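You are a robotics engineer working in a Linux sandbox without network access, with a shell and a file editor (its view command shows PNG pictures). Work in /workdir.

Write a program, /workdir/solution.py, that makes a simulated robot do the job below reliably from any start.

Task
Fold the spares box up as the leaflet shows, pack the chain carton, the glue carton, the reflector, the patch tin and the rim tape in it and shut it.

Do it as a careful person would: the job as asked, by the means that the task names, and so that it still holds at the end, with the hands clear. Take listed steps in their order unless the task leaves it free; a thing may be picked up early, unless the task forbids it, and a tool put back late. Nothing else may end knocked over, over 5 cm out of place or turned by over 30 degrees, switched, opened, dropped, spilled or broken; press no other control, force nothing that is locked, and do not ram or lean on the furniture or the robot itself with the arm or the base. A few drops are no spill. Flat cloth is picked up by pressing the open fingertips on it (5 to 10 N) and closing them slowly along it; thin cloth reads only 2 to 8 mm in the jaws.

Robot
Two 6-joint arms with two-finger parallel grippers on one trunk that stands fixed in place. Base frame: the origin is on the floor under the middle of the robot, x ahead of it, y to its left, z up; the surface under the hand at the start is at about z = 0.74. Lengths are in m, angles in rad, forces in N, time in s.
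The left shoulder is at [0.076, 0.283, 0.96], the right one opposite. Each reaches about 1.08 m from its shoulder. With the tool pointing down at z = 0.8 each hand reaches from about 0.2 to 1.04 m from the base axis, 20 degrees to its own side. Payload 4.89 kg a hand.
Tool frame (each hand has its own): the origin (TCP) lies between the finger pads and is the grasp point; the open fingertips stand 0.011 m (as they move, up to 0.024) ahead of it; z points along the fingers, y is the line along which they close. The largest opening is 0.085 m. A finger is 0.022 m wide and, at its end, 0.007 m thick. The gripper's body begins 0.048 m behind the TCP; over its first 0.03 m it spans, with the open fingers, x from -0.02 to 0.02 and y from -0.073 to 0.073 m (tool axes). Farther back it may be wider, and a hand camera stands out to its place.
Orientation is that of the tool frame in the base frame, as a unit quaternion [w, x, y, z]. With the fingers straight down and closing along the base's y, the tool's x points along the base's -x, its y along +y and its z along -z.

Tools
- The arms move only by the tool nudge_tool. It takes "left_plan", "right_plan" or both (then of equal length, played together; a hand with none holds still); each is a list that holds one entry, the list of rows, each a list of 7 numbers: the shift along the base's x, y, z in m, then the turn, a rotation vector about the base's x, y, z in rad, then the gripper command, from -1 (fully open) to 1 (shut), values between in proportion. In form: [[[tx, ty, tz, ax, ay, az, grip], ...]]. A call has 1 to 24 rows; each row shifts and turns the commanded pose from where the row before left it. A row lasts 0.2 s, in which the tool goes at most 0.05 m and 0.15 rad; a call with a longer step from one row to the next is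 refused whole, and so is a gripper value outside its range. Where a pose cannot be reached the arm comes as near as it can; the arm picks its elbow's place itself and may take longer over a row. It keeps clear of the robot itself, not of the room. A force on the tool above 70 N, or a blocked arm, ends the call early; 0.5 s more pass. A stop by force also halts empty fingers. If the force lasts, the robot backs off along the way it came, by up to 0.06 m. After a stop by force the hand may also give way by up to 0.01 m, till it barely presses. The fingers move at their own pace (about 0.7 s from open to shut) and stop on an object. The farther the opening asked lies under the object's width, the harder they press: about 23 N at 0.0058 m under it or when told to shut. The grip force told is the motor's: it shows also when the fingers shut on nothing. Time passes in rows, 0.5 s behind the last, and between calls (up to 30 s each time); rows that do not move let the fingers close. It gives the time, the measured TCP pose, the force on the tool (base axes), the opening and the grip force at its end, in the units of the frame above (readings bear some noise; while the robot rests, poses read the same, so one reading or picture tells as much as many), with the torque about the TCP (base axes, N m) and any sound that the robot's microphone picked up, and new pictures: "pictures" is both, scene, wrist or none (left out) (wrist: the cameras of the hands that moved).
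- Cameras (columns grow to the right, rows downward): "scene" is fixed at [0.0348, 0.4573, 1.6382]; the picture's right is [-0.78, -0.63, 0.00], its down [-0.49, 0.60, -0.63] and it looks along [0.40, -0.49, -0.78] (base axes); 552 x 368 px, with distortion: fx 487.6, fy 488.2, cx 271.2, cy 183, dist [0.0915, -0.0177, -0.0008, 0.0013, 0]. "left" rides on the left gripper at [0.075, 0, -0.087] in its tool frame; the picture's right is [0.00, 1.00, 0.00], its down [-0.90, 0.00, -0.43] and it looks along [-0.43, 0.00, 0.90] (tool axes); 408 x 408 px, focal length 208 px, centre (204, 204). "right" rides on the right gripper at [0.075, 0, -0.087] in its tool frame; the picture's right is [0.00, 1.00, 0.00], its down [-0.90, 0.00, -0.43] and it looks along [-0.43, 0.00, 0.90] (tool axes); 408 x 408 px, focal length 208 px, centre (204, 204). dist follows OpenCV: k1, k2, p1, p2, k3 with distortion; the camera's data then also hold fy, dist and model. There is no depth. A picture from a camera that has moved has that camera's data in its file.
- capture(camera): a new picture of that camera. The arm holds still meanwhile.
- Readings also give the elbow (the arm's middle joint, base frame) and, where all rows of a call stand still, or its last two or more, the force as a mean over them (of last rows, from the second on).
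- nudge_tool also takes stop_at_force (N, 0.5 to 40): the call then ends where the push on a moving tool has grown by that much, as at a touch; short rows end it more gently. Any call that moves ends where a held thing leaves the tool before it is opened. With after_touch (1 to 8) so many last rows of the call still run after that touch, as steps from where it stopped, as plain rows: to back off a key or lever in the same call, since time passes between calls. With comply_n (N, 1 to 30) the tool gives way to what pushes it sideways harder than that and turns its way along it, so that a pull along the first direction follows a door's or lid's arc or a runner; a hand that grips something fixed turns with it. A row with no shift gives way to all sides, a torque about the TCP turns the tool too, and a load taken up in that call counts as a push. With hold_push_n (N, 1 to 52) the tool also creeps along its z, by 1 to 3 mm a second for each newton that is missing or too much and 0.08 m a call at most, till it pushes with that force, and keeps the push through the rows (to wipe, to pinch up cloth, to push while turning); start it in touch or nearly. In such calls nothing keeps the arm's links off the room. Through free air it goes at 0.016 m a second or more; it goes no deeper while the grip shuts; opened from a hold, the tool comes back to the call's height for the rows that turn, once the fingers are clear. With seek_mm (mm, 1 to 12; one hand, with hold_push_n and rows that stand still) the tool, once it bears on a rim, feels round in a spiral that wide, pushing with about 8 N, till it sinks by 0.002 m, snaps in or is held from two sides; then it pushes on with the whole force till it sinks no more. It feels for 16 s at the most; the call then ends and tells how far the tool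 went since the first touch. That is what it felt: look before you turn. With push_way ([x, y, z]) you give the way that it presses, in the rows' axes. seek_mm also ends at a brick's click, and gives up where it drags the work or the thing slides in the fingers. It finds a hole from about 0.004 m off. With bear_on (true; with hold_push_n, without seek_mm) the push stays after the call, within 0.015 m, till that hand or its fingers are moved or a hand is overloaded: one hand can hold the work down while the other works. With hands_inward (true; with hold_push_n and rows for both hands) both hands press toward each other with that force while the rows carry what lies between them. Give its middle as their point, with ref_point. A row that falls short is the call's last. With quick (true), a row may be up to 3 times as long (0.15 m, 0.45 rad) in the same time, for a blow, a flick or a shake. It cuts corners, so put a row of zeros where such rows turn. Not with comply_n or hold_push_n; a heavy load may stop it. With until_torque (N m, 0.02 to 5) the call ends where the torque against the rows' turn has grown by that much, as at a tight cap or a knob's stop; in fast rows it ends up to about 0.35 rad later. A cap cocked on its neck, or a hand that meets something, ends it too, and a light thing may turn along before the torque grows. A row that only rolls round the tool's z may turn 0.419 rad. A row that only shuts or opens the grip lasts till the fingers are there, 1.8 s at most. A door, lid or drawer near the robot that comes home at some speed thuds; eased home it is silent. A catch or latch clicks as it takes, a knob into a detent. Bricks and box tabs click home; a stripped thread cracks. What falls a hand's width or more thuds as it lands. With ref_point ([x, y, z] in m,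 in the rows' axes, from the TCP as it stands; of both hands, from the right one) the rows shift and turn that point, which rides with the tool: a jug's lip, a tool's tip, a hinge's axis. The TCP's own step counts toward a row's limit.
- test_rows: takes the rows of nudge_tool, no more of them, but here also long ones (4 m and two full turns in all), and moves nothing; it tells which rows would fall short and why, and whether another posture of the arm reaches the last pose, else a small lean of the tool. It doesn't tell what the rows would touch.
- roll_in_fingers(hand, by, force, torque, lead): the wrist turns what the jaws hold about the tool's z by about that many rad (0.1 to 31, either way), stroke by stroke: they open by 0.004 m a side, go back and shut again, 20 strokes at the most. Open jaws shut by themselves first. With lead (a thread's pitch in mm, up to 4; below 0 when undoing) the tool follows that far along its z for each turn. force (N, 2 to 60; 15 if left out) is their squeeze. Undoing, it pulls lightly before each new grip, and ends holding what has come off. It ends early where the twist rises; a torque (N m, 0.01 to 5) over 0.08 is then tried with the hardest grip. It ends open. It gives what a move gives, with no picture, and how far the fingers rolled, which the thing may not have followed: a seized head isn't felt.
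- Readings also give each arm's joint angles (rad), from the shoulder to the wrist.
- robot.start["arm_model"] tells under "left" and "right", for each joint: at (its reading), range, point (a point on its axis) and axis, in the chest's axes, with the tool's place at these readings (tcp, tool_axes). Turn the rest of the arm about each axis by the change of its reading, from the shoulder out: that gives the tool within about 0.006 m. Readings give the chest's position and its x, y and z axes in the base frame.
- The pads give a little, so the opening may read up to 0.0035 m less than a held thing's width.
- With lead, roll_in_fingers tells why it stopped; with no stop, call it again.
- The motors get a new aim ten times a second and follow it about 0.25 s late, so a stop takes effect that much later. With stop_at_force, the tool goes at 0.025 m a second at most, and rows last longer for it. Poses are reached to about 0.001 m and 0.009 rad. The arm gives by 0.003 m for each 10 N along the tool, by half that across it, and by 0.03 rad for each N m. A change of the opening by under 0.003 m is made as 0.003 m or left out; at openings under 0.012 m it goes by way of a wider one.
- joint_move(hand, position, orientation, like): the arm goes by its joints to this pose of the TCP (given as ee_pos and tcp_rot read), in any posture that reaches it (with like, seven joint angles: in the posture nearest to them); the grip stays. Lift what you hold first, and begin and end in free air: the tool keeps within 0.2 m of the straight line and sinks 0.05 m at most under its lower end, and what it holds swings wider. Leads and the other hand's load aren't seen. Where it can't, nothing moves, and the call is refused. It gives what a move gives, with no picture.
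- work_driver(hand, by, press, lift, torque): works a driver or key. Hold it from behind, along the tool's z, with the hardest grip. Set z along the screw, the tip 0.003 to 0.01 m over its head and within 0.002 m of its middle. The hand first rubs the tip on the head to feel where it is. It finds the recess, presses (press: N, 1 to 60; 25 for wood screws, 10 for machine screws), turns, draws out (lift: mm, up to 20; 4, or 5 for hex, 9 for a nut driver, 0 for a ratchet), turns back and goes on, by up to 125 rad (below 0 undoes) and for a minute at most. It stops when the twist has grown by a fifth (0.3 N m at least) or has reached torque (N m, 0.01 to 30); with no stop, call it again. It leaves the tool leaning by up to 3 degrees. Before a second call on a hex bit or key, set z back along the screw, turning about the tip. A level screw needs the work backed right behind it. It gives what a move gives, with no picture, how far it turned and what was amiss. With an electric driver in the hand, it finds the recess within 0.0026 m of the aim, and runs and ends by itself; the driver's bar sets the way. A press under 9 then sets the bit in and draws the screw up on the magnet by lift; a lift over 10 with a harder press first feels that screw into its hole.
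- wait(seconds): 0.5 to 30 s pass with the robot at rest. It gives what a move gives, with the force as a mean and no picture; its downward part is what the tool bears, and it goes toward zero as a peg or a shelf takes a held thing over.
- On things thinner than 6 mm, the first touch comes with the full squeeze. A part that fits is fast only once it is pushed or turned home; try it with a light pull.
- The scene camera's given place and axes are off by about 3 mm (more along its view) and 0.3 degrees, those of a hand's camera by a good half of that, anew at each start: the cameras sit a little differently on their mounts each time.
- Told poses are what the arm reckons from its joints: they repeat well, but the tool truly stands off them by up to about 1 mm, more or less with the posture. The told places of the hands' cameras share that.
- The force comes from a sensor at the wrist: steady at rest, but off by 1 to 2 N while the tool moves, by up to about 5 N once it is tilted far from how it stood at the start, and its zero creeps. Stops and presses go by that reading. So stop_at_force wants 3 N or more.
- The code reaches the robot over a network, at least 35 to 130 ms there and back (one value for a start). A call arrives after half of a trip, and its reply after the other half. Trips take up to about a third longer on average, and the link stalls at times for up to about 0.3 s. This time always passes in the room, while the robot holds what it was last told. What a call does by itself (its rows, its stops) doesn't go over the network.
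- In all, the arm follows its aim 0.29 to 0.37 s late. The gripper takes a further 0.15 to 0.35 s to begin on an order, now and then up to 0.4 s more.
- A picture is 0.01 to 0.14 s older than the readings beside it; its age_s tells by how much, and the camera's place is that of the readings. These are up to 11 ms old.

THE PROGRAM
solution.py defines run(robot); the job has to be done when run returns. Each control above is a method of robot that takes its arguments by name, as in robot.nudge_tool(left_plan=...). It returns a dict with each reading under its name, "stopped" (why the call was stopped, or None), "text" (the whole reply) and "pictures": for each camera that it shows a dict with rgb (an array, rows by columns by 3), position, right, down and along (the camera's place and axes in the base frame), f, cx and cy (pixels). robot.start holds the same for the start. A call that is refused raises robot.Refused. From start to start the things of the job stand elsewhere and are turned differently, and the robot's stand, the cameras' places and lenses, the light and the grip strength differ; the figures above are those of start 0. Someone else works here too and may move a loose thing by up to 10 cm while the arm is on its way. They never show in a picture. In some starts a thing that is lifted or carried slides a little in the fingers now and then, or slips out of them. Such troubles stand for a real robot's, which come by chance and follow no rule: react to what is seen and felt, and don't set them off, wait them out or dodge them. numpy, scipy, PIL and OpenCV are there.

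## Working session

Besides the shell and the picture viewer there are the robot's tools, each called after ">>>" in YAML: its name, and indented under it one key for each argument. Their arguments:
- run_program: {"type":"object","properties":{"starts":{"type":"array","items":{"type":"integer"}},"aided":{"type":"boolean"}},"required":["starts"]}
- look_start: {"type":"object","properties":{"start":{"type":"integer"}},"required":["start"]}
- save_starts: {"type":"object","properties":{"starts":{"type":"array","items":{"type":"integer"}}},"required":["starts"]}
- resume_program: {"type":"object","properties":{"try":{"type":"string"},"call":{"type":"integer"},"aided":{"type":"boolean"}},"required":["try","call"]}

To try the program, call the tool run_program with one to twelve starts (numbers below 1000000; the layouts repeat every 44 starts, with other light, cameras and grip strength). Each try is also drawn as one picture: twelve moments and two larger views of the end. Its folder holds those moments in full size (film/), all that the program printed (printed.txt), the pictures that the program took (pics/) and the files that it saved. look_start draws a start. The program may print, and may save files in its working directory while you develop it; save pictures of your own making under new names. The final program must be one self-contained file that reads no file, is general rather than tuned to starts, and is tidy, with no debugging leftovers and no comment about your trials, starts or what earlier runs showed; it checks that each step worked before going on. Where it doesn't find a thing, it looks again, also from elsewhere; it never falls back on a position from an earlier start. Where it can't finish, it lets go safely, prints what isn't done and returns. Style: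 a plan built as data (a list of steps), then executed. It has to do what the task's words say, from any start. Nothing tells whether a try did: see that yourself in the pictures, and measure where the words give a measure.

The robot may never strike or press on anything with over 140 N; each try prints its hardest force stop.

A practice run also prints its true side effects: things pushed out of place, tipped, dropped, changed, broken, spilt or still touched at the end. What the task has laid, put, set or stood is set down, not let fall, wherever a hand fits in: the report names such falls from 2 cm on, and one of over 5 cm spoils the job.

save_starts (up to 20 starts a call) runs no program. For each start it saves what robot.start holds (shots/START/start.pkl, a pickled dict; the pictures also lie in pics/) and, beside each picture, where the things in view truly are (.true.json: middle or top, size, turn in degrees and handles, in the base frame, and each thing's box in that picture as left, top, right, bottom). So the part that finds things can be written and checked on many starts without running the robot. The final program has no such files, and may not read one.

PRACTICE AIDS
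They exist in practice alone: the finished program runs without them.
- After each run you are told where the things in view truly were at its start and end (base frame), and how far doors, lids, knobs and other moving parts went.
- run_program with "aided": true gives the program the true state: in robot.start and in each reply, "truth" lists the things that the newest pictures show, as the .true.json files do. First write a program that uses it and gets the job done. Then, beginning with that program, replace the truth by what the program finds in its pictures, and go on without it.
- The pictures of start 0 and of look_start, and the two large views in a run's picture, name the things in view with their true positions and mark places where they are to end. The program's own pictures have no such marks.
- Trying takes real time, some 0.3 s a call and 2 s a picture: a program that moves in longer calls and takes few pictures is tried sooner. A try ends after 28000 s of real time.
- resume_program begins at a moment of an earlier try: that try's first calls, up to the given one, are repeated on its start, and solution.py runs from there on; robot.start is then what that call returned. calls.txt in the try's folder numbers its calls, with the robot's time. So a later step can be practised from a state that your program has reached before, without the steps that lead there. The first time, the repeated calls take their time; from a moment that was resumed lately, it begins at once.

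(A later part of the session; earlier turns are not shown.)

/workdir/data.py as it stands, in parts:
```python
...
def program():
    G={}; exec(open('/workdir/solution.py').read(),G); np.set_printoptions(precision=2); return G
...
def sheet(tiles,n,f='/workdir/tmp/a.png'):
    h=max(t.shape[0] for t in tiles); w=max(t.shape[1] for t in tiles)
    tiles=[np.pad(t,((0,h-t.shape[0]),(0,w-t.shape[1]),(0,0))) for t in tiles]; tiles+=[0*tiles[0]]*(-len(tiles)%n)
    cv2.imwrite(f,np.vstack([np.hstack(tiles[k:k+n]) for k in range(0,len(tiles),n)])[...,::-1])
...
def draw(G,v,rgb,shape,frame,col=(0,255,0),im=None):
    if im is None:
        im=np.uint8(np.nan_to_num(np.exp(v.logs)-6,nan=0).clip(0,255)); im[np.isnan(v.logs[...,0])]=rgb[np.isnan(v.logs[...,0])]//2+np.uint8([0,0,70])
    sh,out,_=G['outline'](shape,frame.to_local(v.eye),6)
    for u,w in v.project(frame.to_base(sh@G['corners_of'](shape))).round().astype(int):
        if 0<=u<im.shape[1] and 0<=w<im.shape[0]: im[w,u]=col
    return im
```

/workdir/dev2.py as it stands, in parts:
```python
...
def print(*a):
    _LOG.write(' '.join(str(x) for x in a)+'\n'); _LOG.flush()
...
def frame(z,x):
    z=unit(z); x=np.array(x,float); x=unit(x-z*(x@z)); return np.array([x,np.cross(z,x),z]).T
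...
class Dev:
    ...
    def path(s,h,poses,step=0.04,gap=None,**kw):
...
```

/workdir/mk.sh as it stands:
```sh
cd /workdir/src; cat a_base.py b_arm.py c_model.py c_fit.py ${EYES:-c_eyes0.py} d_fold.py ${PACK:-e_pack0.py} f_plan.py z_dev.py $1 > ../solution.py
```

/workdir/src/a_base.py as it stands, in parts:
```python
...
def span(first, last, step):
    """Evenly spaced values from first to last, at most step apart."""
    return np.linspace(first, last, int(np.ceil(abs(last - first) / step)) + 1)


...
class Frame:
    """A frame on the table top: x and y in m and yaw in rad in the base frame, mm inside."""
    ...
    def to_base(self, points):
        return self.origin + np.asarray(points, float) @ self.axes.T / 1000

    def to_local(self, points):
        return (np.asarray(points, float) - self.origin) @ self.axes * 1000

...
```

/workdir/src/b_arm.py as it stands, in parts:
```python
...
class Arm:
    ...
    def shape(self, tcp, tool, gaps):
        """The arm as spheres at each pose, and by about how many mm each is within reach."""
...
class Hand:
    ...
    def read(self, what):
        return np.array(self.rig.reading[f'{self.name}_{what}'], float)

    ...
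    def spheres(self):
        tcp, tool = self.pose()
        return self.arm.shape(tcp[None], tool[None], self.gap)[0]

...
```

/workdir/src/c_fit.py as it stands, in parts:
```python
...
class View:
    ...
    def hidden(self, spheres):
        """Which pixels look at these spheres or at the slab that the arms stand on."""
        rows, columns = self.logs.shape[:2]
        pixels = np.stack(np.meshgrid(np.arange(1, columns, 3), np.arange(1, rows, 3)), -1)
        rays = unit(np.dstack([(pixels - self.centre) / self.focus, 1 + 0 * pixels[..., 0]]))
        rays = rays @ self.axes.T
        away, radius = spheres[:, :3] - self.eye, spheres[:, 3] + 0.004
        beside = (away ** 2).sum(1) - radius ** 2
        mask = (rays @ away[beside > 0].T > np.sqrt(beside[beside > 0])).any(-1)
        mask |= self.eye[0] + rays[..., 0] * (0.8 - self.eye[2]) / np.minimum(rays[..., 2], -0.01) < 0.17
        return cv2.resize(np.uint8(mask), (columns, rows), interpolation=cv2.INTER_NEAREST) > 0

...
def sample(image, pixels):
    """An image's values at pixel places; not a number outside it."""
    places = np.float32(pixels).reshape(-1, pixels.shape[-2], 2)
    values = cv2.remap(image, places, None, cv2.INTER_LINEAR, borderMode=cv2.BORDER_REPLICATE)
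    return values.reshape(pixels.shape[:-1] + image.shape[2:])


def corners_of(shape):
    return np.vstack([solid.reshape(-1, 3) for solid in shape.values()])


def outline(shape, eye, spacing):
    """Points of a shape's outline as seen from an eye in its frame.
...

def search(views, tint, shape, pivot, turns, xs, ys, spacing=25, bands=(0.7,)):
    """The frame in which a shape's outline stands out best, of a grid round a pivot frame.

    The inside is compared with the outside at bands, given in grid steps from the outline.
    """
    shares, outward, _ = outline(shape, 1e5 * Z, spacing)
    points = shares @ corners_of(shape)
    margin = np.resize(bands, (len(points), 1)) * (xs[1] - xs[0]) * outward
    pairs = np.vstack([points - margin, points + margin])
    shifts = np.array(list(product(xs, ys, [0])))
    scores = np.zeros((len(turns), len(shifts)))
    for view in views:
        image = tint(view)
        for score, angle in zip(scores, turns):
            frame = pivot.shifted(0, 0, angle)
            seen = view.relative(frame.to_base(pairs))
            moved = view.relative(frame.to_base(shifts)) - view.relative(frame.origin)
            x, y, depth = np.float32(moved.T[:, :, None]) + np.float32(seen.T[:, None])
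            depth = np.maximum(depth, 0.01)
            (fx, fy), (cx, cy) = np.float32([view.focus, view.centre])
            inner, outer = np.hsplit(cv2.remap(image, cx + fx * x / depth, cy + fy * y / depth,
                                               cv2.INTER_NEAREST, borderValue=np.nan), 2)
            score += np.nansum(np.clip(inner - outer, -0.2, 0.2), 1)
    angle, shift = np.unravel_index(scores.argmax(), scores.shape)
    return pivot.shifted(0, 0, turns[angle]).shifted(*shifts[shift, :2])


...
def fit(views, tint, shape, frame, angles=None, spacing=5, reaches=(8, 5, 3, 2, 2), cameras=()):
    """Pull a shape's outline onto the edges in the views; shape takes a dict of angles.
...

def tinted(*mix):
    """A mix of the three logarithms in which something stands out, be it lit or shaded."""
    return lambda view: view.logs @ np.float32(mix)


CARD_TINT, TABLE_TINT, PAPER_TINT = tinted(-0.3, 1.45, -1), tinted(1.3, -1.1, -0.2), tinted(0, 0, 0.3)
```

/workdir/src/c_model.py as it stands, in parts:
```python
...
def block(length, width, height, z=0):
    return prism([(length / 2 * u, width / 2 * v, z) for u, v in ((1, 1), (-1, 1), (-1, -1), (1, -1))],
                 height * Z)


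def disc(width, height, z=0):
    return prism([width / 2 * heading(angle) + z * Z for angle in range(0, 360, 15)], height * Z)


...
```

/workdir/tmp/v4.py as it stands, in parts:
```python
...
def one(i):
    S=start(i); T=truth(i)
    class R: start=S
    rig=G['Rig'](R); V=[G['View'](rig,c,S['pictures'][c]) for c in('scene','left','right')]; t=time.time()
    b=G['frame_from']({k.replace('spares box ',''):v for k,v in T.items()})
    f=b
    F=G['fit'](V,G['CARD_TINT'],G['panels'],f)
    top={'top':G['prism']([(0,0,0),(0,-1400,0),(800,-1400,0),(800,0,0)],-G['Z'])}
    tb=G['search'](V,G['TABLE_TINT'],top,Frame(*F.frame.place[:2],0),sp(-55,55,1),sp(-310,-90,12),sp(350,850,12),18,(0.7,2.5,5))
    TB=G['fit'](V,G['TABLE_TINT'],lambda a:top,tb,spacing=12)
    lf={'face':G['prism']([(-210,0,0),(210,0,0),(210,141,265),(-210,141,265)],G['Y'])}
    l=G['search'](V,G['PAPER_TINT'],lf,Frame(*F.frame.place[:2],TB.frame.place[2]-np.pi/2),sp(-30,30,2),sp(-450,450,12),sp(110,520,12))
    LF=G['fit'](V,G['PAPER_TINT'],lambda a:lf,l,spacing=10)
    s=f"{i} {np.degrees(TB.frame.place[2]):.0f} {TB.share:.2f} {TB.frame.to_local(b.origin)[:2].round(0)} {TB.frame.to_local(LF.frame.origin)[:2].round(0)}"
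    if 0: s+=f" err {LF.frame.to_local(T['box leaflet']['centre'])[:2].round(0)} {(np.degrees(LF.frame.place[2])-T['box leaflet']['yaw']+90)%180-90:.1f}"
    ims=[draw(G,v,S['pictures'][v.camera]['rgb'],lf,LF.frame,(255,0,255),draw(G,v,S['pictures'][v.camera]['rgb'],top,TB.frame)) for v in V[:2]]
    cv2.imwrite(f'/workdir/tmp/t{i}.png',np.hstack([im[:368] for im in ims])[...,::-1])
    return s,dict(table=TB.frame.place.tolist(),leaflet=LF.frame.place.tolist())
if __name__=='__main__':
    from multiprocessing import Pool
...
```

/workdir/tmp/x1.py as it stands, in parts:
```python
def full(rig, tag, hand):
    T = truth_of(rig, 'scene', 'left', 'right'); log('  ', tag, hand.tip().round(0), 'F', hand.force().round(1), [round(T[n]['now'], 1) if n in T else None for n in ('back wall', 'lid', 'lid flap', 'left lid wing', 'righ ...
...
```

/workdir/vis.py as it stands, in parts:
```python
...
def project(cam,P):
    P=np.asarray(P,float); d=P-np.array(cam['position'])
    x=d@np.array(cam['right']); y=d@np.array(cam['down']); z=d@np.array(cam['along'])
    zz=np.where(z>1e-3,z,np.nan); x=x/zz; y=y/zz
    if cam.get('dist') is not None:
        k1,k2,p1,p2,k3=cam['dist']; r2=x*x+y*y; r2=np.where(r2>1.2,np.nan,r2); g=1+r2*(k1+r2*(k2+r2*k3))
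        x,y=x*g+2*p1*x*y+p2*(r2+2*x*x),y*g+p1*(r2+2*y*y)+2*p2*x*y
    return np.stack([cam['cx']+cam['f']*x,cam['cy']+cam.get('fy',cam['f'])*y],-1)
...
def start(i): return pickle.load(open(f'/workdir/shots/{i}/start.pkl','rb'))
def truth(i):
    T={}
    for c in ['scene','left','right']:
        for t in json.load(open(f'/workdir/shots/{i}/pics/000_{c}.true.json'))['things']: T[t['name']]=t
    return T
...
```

View /workdir/tmp/a.png

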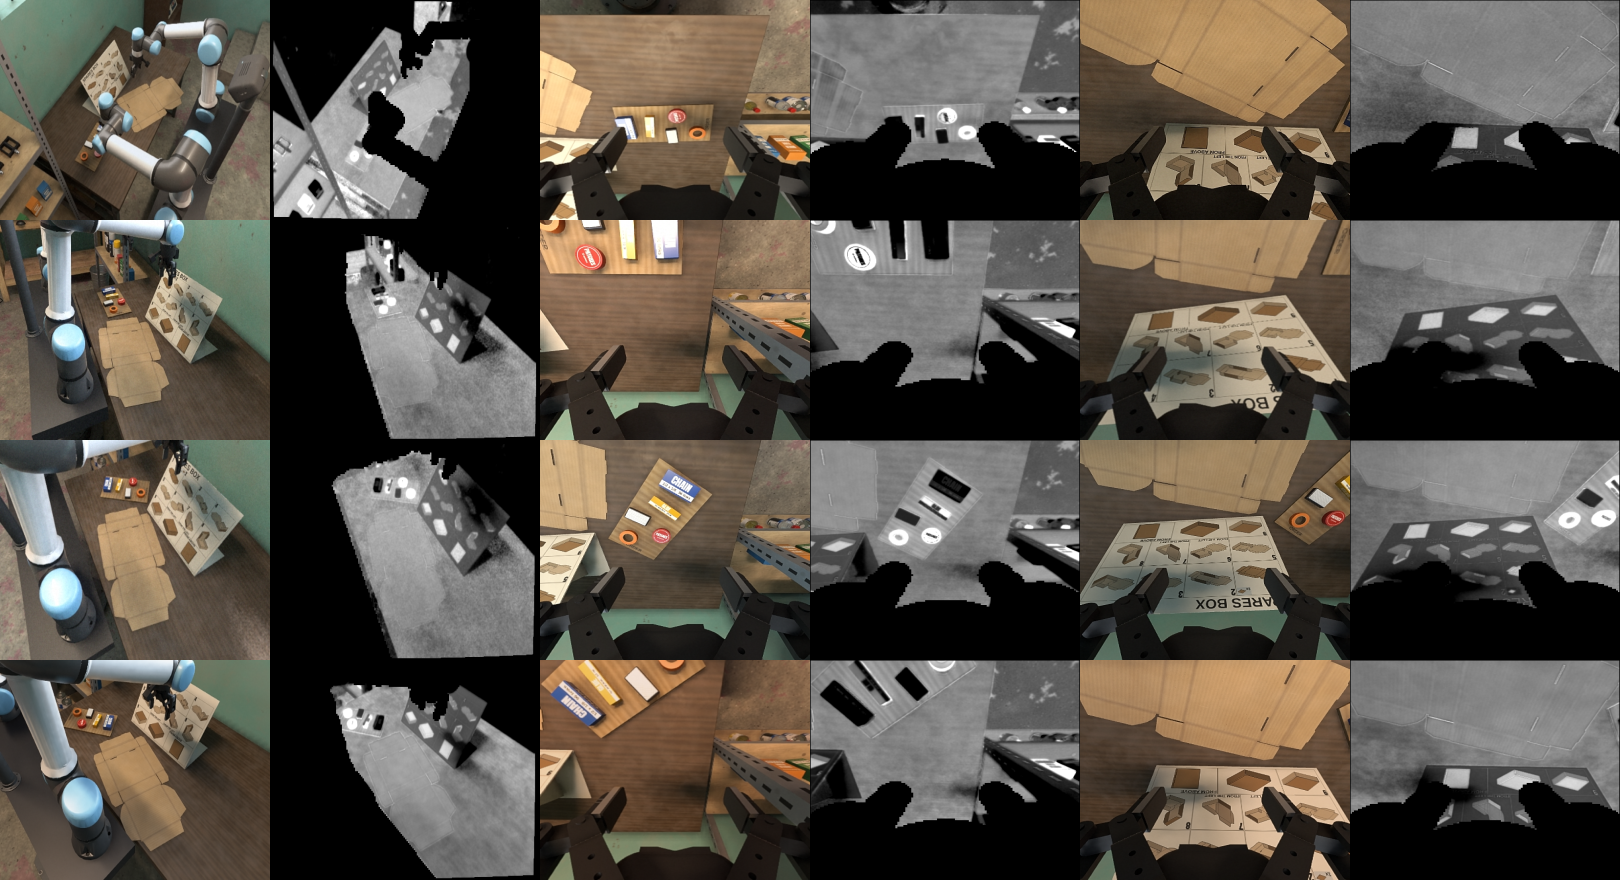

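```bash
cd /workdir && python3 - <<'EOF'
p='src/c_fit.py'
s=open(p).read()
s=s.replace('''def search(views, tint, shape, pivot, turns, xs, ys, spacing=25, bands=(0.7,)):
    """The frame in which a shape's outline stands out best, of a grid round a pivot frame.

    The inside is compared with the outside at bands, given in grid steps from the outline.
    """
    shares, outward, _ = outline(shape, 1e5 * Z, spacing)
    points = shares @ corners_of(shape)
    margin = np.resize(bands, (len(points), 1)) * (xs[1] - xs[0]) * outward
''','''def search(views, tint, shape, pivot, turns, xs, ys, spacing=25):
    """The frame in which a shape's outline stands out best, of a grid round a pivot frame."""
    shares, outward, _ = outline(shape, 1e5 * Z, spacing)
    points, margin = shares @ corners_of(shape), 0.7 * (xs[1] - xs[0]) * outward
''')
s=s.replace("        mask |= self.eye[0] + rays[..., 0] * (0.8 - self.eye[2]) / np.minimum(rays[..., 2], -0.01) < 0.17\n","")
s=s.replace("Which pixels look at these spheres or at the slab that the arms stand on.","Which pixels look at these spheres.")
a=s.index("def tinted(")
s=s[:a]+'''def card_tint(view):
    """A mix of the colours in which card stands out from the table, be it lit or shaded."""
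    return view.logs @ np.float32([-0.3, 1.45, -1])


def paper_tint(view):
    return 0.3 * view.logs[..., 2]


def table_tint(view):
    """How nearly each pixel is as brown as the table and the wooden things on it."""
    brown = view.logs @ np.float32([1.3, -1.1, -0.2])
    return 2 * np.clip(brown - np.nanpercentile(brown, 70), -0.18, -0.08)


'''
open(p,'w').write(s)
p='tmp/v4.py'
s=open(p).read()
s=s.replace("sp(-310,-90,12),sp(350,850,12),18,(0.7,2.5,5))","sp(-310,-90,12),sp(350,850,12),30)").replace("CARD_TINT","card_tint").replace("TABLE_TINT","table_tint").replace("PAPER_TINT","paper_tint")
open(p,'w').write(s)
EOF
sed -i 's/CARD_TINT/card_tint/g' tmp/v3.py; sh mk.sh; time OMP_NUM_THREADS=1 python3 tmp/v4.py
```

```text
0 0 0.63 [ 192 -550] [ 382 -644]; 1 0 0.44 [ 170 -612] [ 413 -647]; 2 -0 0.47 [ 186 -809] [ 405 -777]; 3 -0 0.31 [ 180 -641] [ 384 -616]; 4 -0 0.41 [ 187 -609] [ 393 -597]; 5 -0 0.37 [ 167 -620] [ 423 -634]; 6 1 0.32 [ 193 -601] [ 402 -645]; 7 0 0.49 [ 169 -586] [ 422 -629]; 8 -0 0.37 [ 197 -632] [ 412 -618]; 9 -0 0.31 [ 264 -513] [ 542 -646]; 10 3 0.28 [ 215 -554] [ 407 -637]; 11 2 0.39 [ 188 -598] [ 402 -639]; 12 0 0.52 [ 216 -629] [ 393 -549]; 13 0 0.27 [ 151 -572] [ 416 -648]; 14 -0 0.21 [ 217 -594] [ 391 -610]; 15 0 0.34 [ 202 -548] [ 383 -635]; 16 -0 0.53 [ 189 -794] [ 392 -777]; 17 0 0.35 [ 189 -634] [ 429 -612]; 18 -0 0.29 [ 211 -517] [ 415 -612]; 19 44 0.26 [ 153 -650] [ 415 -541]; 20 -0 0.36 [ 154 -581] [ 407 -633]; 21 1 0.42 [ 158 -558] [ 417 -615]; 22 0 0.61 [ 231 -745] [ 419 -644]; 23 1 0.29 [ 180 -390] [ 384 -386]; 24 0 0.53 [ 194 -655] [ 392 -609]; 25 0 0.30 [ 166 -778] [ 408 -738]; 26 0 0.49 [ 217 -786] [ 394 -769]; 27 -1 0.50 [ 210 -586] [ 412 -573]; 28 -0 0.56 [ 200 -568] [ 395 -593]; 29 0 0.52 [ 166 -611] [ 382 -633]; 30 -4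 0.22 [  86 -536] [ 301 -606]; 31 0 0.41 [ 168 -551] [ 396 -626]; 32 0 0.55 [ 154 -617] [ 371 -588]; 33 0 0.28 [ 287 -571] [ 530 -653]; 34 -1 0.43 [ 159 -634] [ 390 -606]; 35 45 0.42 [ 152 -552] [ 389 -652]; 36 -0 0.58 [ 222 -564] [ 412 -625]; 37 0 0.46 [ 142 -643] [ 410 -526]; 38 -0 0.35 [ 171 -757] [ 404 -705]; 39 -0 0.23 [ 253 -577] [ 448 -643]; 40 0 0.37 [ 216 -614] [ 399 -636]; 41 1 0.35 [ 217 -633] [ 412 -655]; 42 -1 0.26 [ 217 -551] [ 414 -659]; 43 0 0.45 [ 186 -617] [ 410 -640]; 
real	1m41.099s
user	3m2.877s
sys	0m1.086s
```

```bash
cd /workdir && cat > tmp/v8.py <<'EOF'
import sys,time; sys.path.insert(0,'/workdir')
from data import *
from vis import start,truth
G=program(); Frame=G['Frame']; names=['chain carton','glue carton','reflector','patch tin','rim tape']
im=np.full((420,5*330,3),255,np.uint8); crops=[[] for _ in names]
for i in range(44):
    S=start(i); T=truth(i)
    if 'spares board' not in T: continue
    class R: start=S
    rig=G['Rig'](R); v=G['View'](rig,'left',S['pictures']['left']); b=T['spares board']; B=Frame(*b['centre'][:2],np.radians(b['yaw']))
    g=np.array([(x,y,9) for x in range(-75,76,5) for y in range(-140,141,5)]); L=G['sample'](v.logs,v.project(B.to_base(g))[None])[0]
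    if np.isfinite(L[:,0]).mean()<0.5: continue
    ref=np.nanmedian(L,0)
    for k,n in enumerate(names):
        if n not in T: continue
        t=T[n]; F=Frame(*t['centre'][:2],np.radians(t['yaw'])); l,w,h=np.array(t['size'])*1000
        g=np.array([(x,y,9+h) for x in np.arange(-l/2+5,l/2-4,3) for y in np.arange(-w/2+5,w/2-4,3)])
        if l==w: r=np.hypot(g[:,0],g[:,1]); g=g[(r<l/2-4)&((r>17)|(n=='patch tin'))]
        L=G['sample'](v.logs,v.project(F.to_base(g))[None])[0]; L=L[np.isfinite(L[:,0])]
        for p in L[::3]:
            d=p-ref; a,bb=d[0]-d[1],d[1]-d[2]; cv2.circle(im,(int(k*330+130+a*130),int(170-bb*130)),1,[int(c) for c in np.exp(p)-6],-1)
        if len(L)>0.9*len(g):
            gg=np.array([[(x,y,9+h) for x in np.arange(-55,55,1.5)] for y in np.arange(-36,36,1.5)]); crops[k].append(G['sample'](S['pictures']['left']['rgb'],v.project(F.to_base(gg))))
for k in range(5):
    for t in (-1,-0.5,0,0.5,1): im[int(170-t*130),k*330:k*330+330:(1 if t==0 else 6)]=0; im[::(1 if t==0 else 6),int(k*330+130+t*130)]=0
im[im.min(-1)==255]=150
rows=[np.hstack(c[:22]) for c in crops]; rows=[np.pad(r,((0,0),(0,1650-r.shape[1]),(0,0))) for r in rows]
cv2.imwrite('/workdir/tmp/a.png',np.vstack([im]+rows)[...,::-1])
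EOF
python3 tmp/v8.py
```

```text
(no output)
```

View /workdir/tmp/a.png

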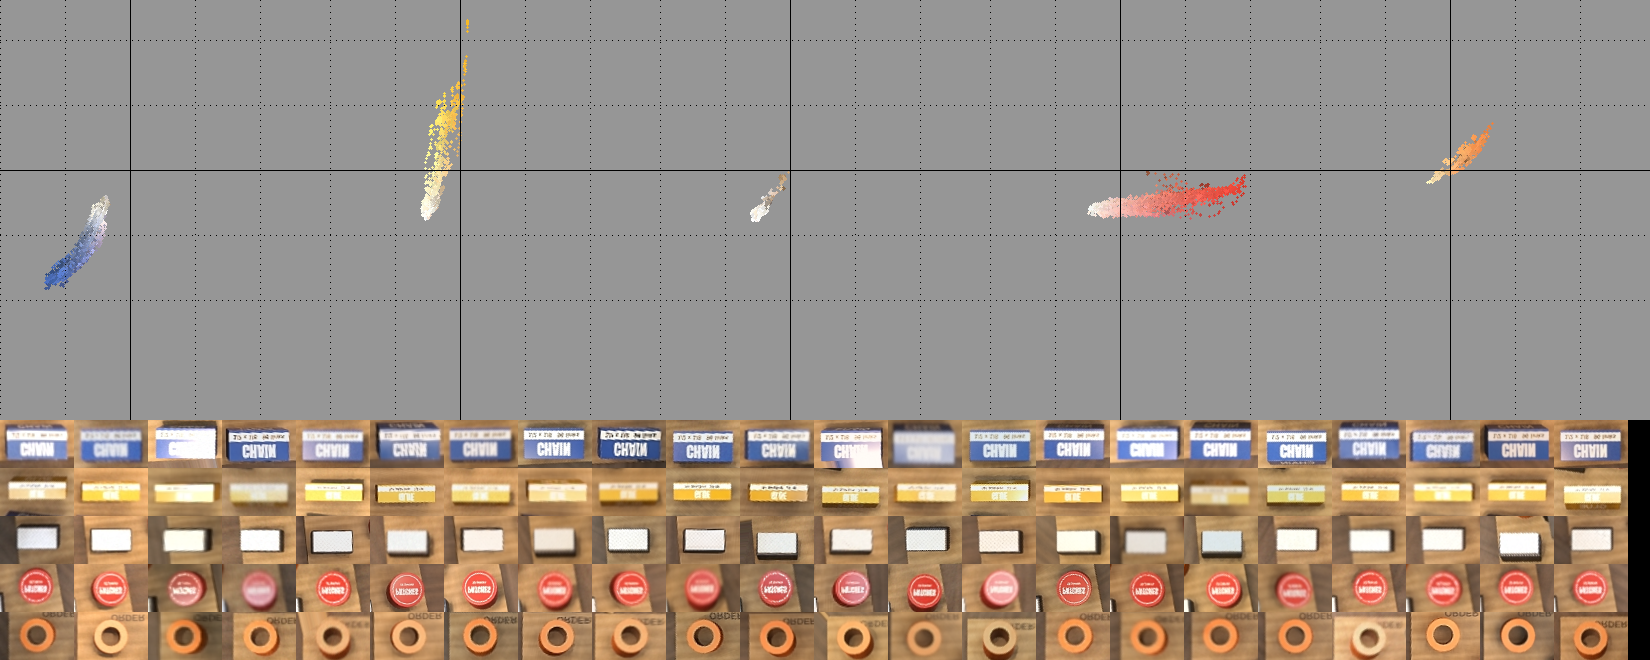

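```bash
cd /workdir && cat >> src/c_fit.py <<'EOF'
EOF
cat > tmp/v9.py <<'EOF'
import sys,time; sys.path.insert(0,'/workdir')
from data import *
from vis import start,truth
G=program(); globals().update({k:G[k] for k in 'Frame block disc span search fit sample Z product'.split()})
SP={'chain carton':((90,46,22),(-0.3,-1,0.5)),'glue carton':((86,26,20),(-1,1,0.15)),'reflector':((64,36,18),(-1,0,0.1)),'patch tin':((52,52,19),(1,-1,0.3)),'rim tape':((50,50,17),(0.6,1,0.05))}
def tint_of(hue,ground,corners):
    def tint(view):
        pts=np.array(list(product(span(-75,75,10),span(-140,140,10),[9])))
        r,g,b=np.moveaxis(view.logs-np.nanmedian(sample(view.logs,view.project(ground.to_base(pts)))  ,0),-1,0)
        red,yellow=r-g,g-b
        unlike=np.max([-red-0.05,red-0.1,yellow-0.08,0.4*(g-0.15)],0)
        return np.clip(unlike,0,0.14)+np.clip(hue[0]*red+hue[1]*yellow-hue[2],0,0.2)*0.3
    return tint
def one(i):
    S=start(i); T=truth(i); out=[]
    if 'spares board' not in T: return out
    class R: start=S
    rig=G['Rig'](R); v=G['View'](rig,'left',S['pictures']['left']); b=T['spares board']; B=Frame(*b['centre'][:2],np.radians(b['yaw']))
    for n,(size,hue) in SP.items():
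        if n not in T: continue
        t=T[n]; F=Frame(*t['centre'][:2],np.radians(t['yaw'])); sh={'it':block(*size,9) if size[0]!=size[1] else disc(*size[1:],9)}
        if not np.isfinite(sample(v.logs,v.project(F.to_base(sh['it'].reshape(-1,3))))).all(): continue
        tint=tint_of(hue,B,None); t0=time.time(); rnd=size[0]==size[1]
        f=search([v],tint,sh,B,[0] if rnd else span(-90,84,6),span(-240,240,4),span(-240,240,4),8)
        r=fit([v],tint,lambda a:sh,f,spacing=2,reaches=(5,3,2,2)); e=F.to_local(r.frame.origin)[:2]; dy=0 if rnd else (np.degrees(r.frame.place[2])-t['yaw']+90)%180-90
        out.append((i,n,*e,dy,r.share,time.time()-t0))
    return out
if __name__=='__main__':
    from multiprocessing import Pool
    with Pool(2) as p: R=sum(p.map(one,range(44)),[])
    for n in SP:
        E=np.array([r[2:] for r in R if r[1]==n]); ok=np.hypot(E[:,0],E[:,1])<8
        print(n,len(E),'sd',E[ok,:3].std(0),'share',np.sort(E[ok,3])[:4],'t',E[:,4].mean().round(1),'bad',[(r[0],round(r[5],2)) for r in R if r[1]==n and np.hypot(r[2],r[3])>=8])
EOF
OMP_NUM_THREADS=1 python3 tmp/v9.py 2>&1 | tail -20
```

```text
chain carton 29 sd [1.76 1.74 1.05] share [0.6  0.62 0.63 0.64] t 1.2 bad []
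glue carton 37 sd [1.7  1.68 0.57] share [0.53 0.68 0.71 0.74] t 1.0 bad [(3, np.float64(0.24))]
reflector 37 sd [4.19 3.69 2.59] share [0.4  0.42 0.42 0.42] t 0.9 bad [(2, np.float64(0.74)), (7, np.float64(0.57)), (8, np.float64(0.43)), (9, np.float64(0.44)), (10, np.float64(0.5)), (11, np.float64(0.43)), (13, np.float64(0.48)), (16, np.float64(0.54)), (18, np.float64(0.62)), (25, np.float64(0.61)), (32, np.float64(0.49)), (36, np.float64(0.61)), (42, np.float64(0.41))]
patch tin 34 sd [1.74 1.85 0.  ] share [0.68 0.7  0.7  0.79] t 0.0 bad [(13, np.float64(0.63)), (38, np.float64(0.97))]
rim tape 32 sd [1.56 1.71 0.  ] share [0.68 0.68 0.75 0.8 ] t 0.0 bad [(1, np.float64(0.6)), (7, np.float64(0.31)), (8, np.float64(0.59)), (13, np.float64(0.51)), (14, np.float64(0.57)), (17, np.float64(0.62)), (18, np.float64(0.62)), (19, np.float64(0.88)), (25, np.float64(0.61)), (26, np.float64(0.61)), (31, np.float64(0.6)), (32, np.float64(0.64)), (34, np.float64(0.24)), (37, np.float64(0.61)), (39, np.float64(0.58)), (41, np.float64(0.57)), (42, np.float64(0.76)), (43, np.float64(0.33))]
```

```bash
cd /workdir && cat > tmp/v10.py <<'EOF'
from v9 import *
tiles=[]
for i in (1,8,13,19,42,38):
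    S=start(i); T=truth(i)
    class R: start=S
    rig=G['Rig'](R); v=G['View'](rig,'left',S['pictures']['left']); b=T['spares board']; B=Frame(*b['centre'][:2],np.radians(b['yaw']))
    gg=v.project(B.to_base(np.array([[(x,y,20) for x in np.arange(-100,100,1.)] for y in np.arange(-160,160,1.3)])))
    r,g,b=np.moveaxis(sample(v.logs,gg)-np.nanmedian(sample(v.logs,gg)[20:-20,30:-30],(0,1)),-1,0)
    gray=lambda m:np.repeat(np.uint8(np.clip(np.nan_to_num(m),0,255))[...,None],3,-1)
    tiles+=[sample(S['pictures']['left']['rgb'],gg),gray(128+300*(r-g)),gray(128+300*(g-b)),gray(sample(tint_of(SP['rim tape'][1],B,0)(v),gg)*1200)]
sheet(tiles,8)
EOF
cd tmp && python3 v10.py
```

```text
(no output)
```

View /workdir/tmp/a.png

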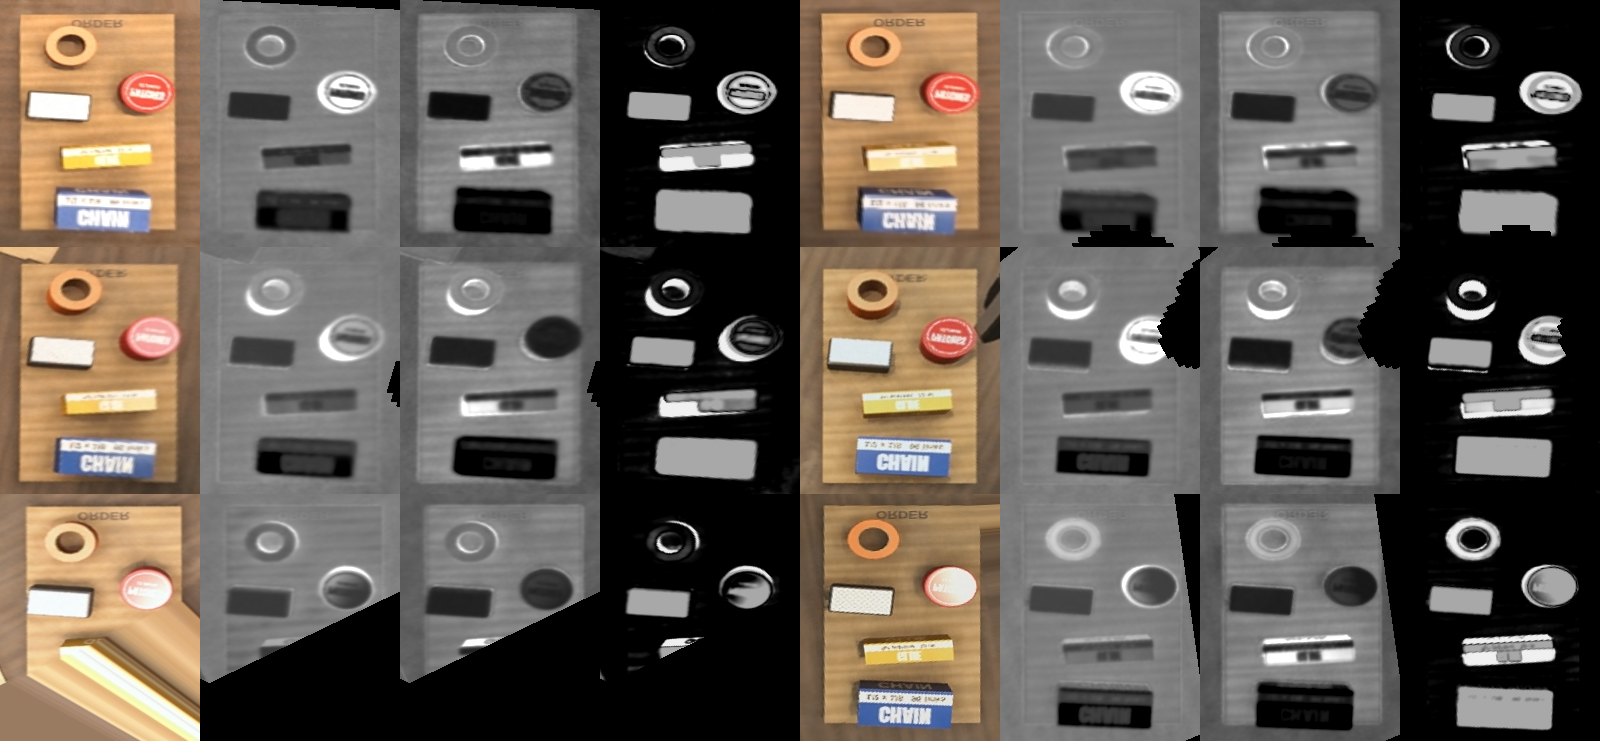

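```bash
cd /workdir && python3 - <<'EOF'
p='tmp/v9.py'
s=open(p).read()
a=s.index("SP={"); b=s.index("def one")
s=s[:a]+'''def ring(outer,inner,z):
    h=G['heading']
    return {str(a):G['prism']([r/2*h(b)+z*Z for r,b in ((outer,a),(outer,a+20),(inner,a+20),(inner,a))],-0.1*Z) for a in range(0,360,20)}
PALE=(-1,1,0,0.05); BRIGHT=(0,0,0.4,0.12)
SP={'chain carton':({'it':block(90,46,22,9)},[PALE]),'glue carton':({'it':block(86,26,20,9)},[PALE,(0,1,-1,0.08),(0,0.5,0,0.08)]),
    'reflector':({'it':block(61,33,0.1,27)},[(0,0,0.25,0)]),'patch tin':({'it':disc(52,19,9)},[(1,-2,1,0.35),BRIGHT]),'rim tape':(ring(50,28,26),[(0.8,0,0,-0.1),(0.9,-0.3,-0.3,-0.08)])}
def tint_of(mixes,ground,corners):
    def tint(view):
        pts=np.array(list(product(span(-75,75,10),span(-140,140,10),[9])))
        d=view.logs-np.nanmedian(sample(view.logs,view.project(ground.to_base(pts))),0); m=np.float32(mixes)
        return np.clip((d@m[:,:3].T-m[:,3]).max(-1),0,CAP if mixes[0][0]!=0.8 else 0.4)
    return tint
CAP=0.16
'''+s[b:]
s=s.replace("for n,(size,hue) in SP.items():","for n,(sh,hue) in SP.items():").replace("; sh={'it':block(*size,9) if size[0]!=size[1] else disc(*size[1:],9)}","; size=t['size']").replace("sh['it'].reshape(-1,3)","G['corners_of'](sh)").replace("(r[0],round(r[5],2))","(r[0],int(100*r[5]))")
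open(p,'w').write(s)
EOF
OMP_NUM_THREADS=1 python3 tmp/v9.py 2>&1 | tail -20
```

```text
chain carton 29 sd [1.73 1.68 0.86] share [0.52 0.62 0.62 0.65] t 1.3 bad []
glue carton 37 sd [1.73 1.82 0.64] share [0.66 0.73 0.75 0.79] t 1.1 bad [(19, 55)]
reflector 38 sd [1.86 1.62 0.55] share [0.5  0.58 0.58 0.71] t 0.9 bad []
patch tin 34 sd [2.08 2.4  0.  ] share [0.58 0.64 0.67 0.69] t 0.1 bad []
rim tape 32 sd [1.78 1.4  0.  ] share [0.55 0.63 0.67 0.68] t 0.1 bad [(7, 54), (31, 55)]
```

```bash
cd /workdir && cat > tmp/v10.py <<'EOF'
from v9 import *
tiles=[]
for i,n in ((19,'glue carton'),(7,'rim tape'),(31,'rim tape')):
    S=start(i); T=truth(i)
    class R: start=S
    rig=G['Rig'](R); v=G['View'](rig,'left',S['pictures']['left']); b=T['spares board']; B=Frame(*b['centre'][:2],np.radians(b['yaw'])); sh,hue=SP[n]; tint=tint_of(hue,B,0)
    f=search([v],tint,sh,B,span(-90,84,6),span(-240,240,4),span(-240,240,4),8)
    tiles+=[draw(G,v,S['pictures']['left']['rgb'],sh,f)[:300],np.repeat(np.uint8(np.nan_to_num(tint(v))*600)[:300,:,None],3,-1)]
sheet(tiles,4)
EOF
cd tmp && python3 v10.py
```

```text
(no output)
```

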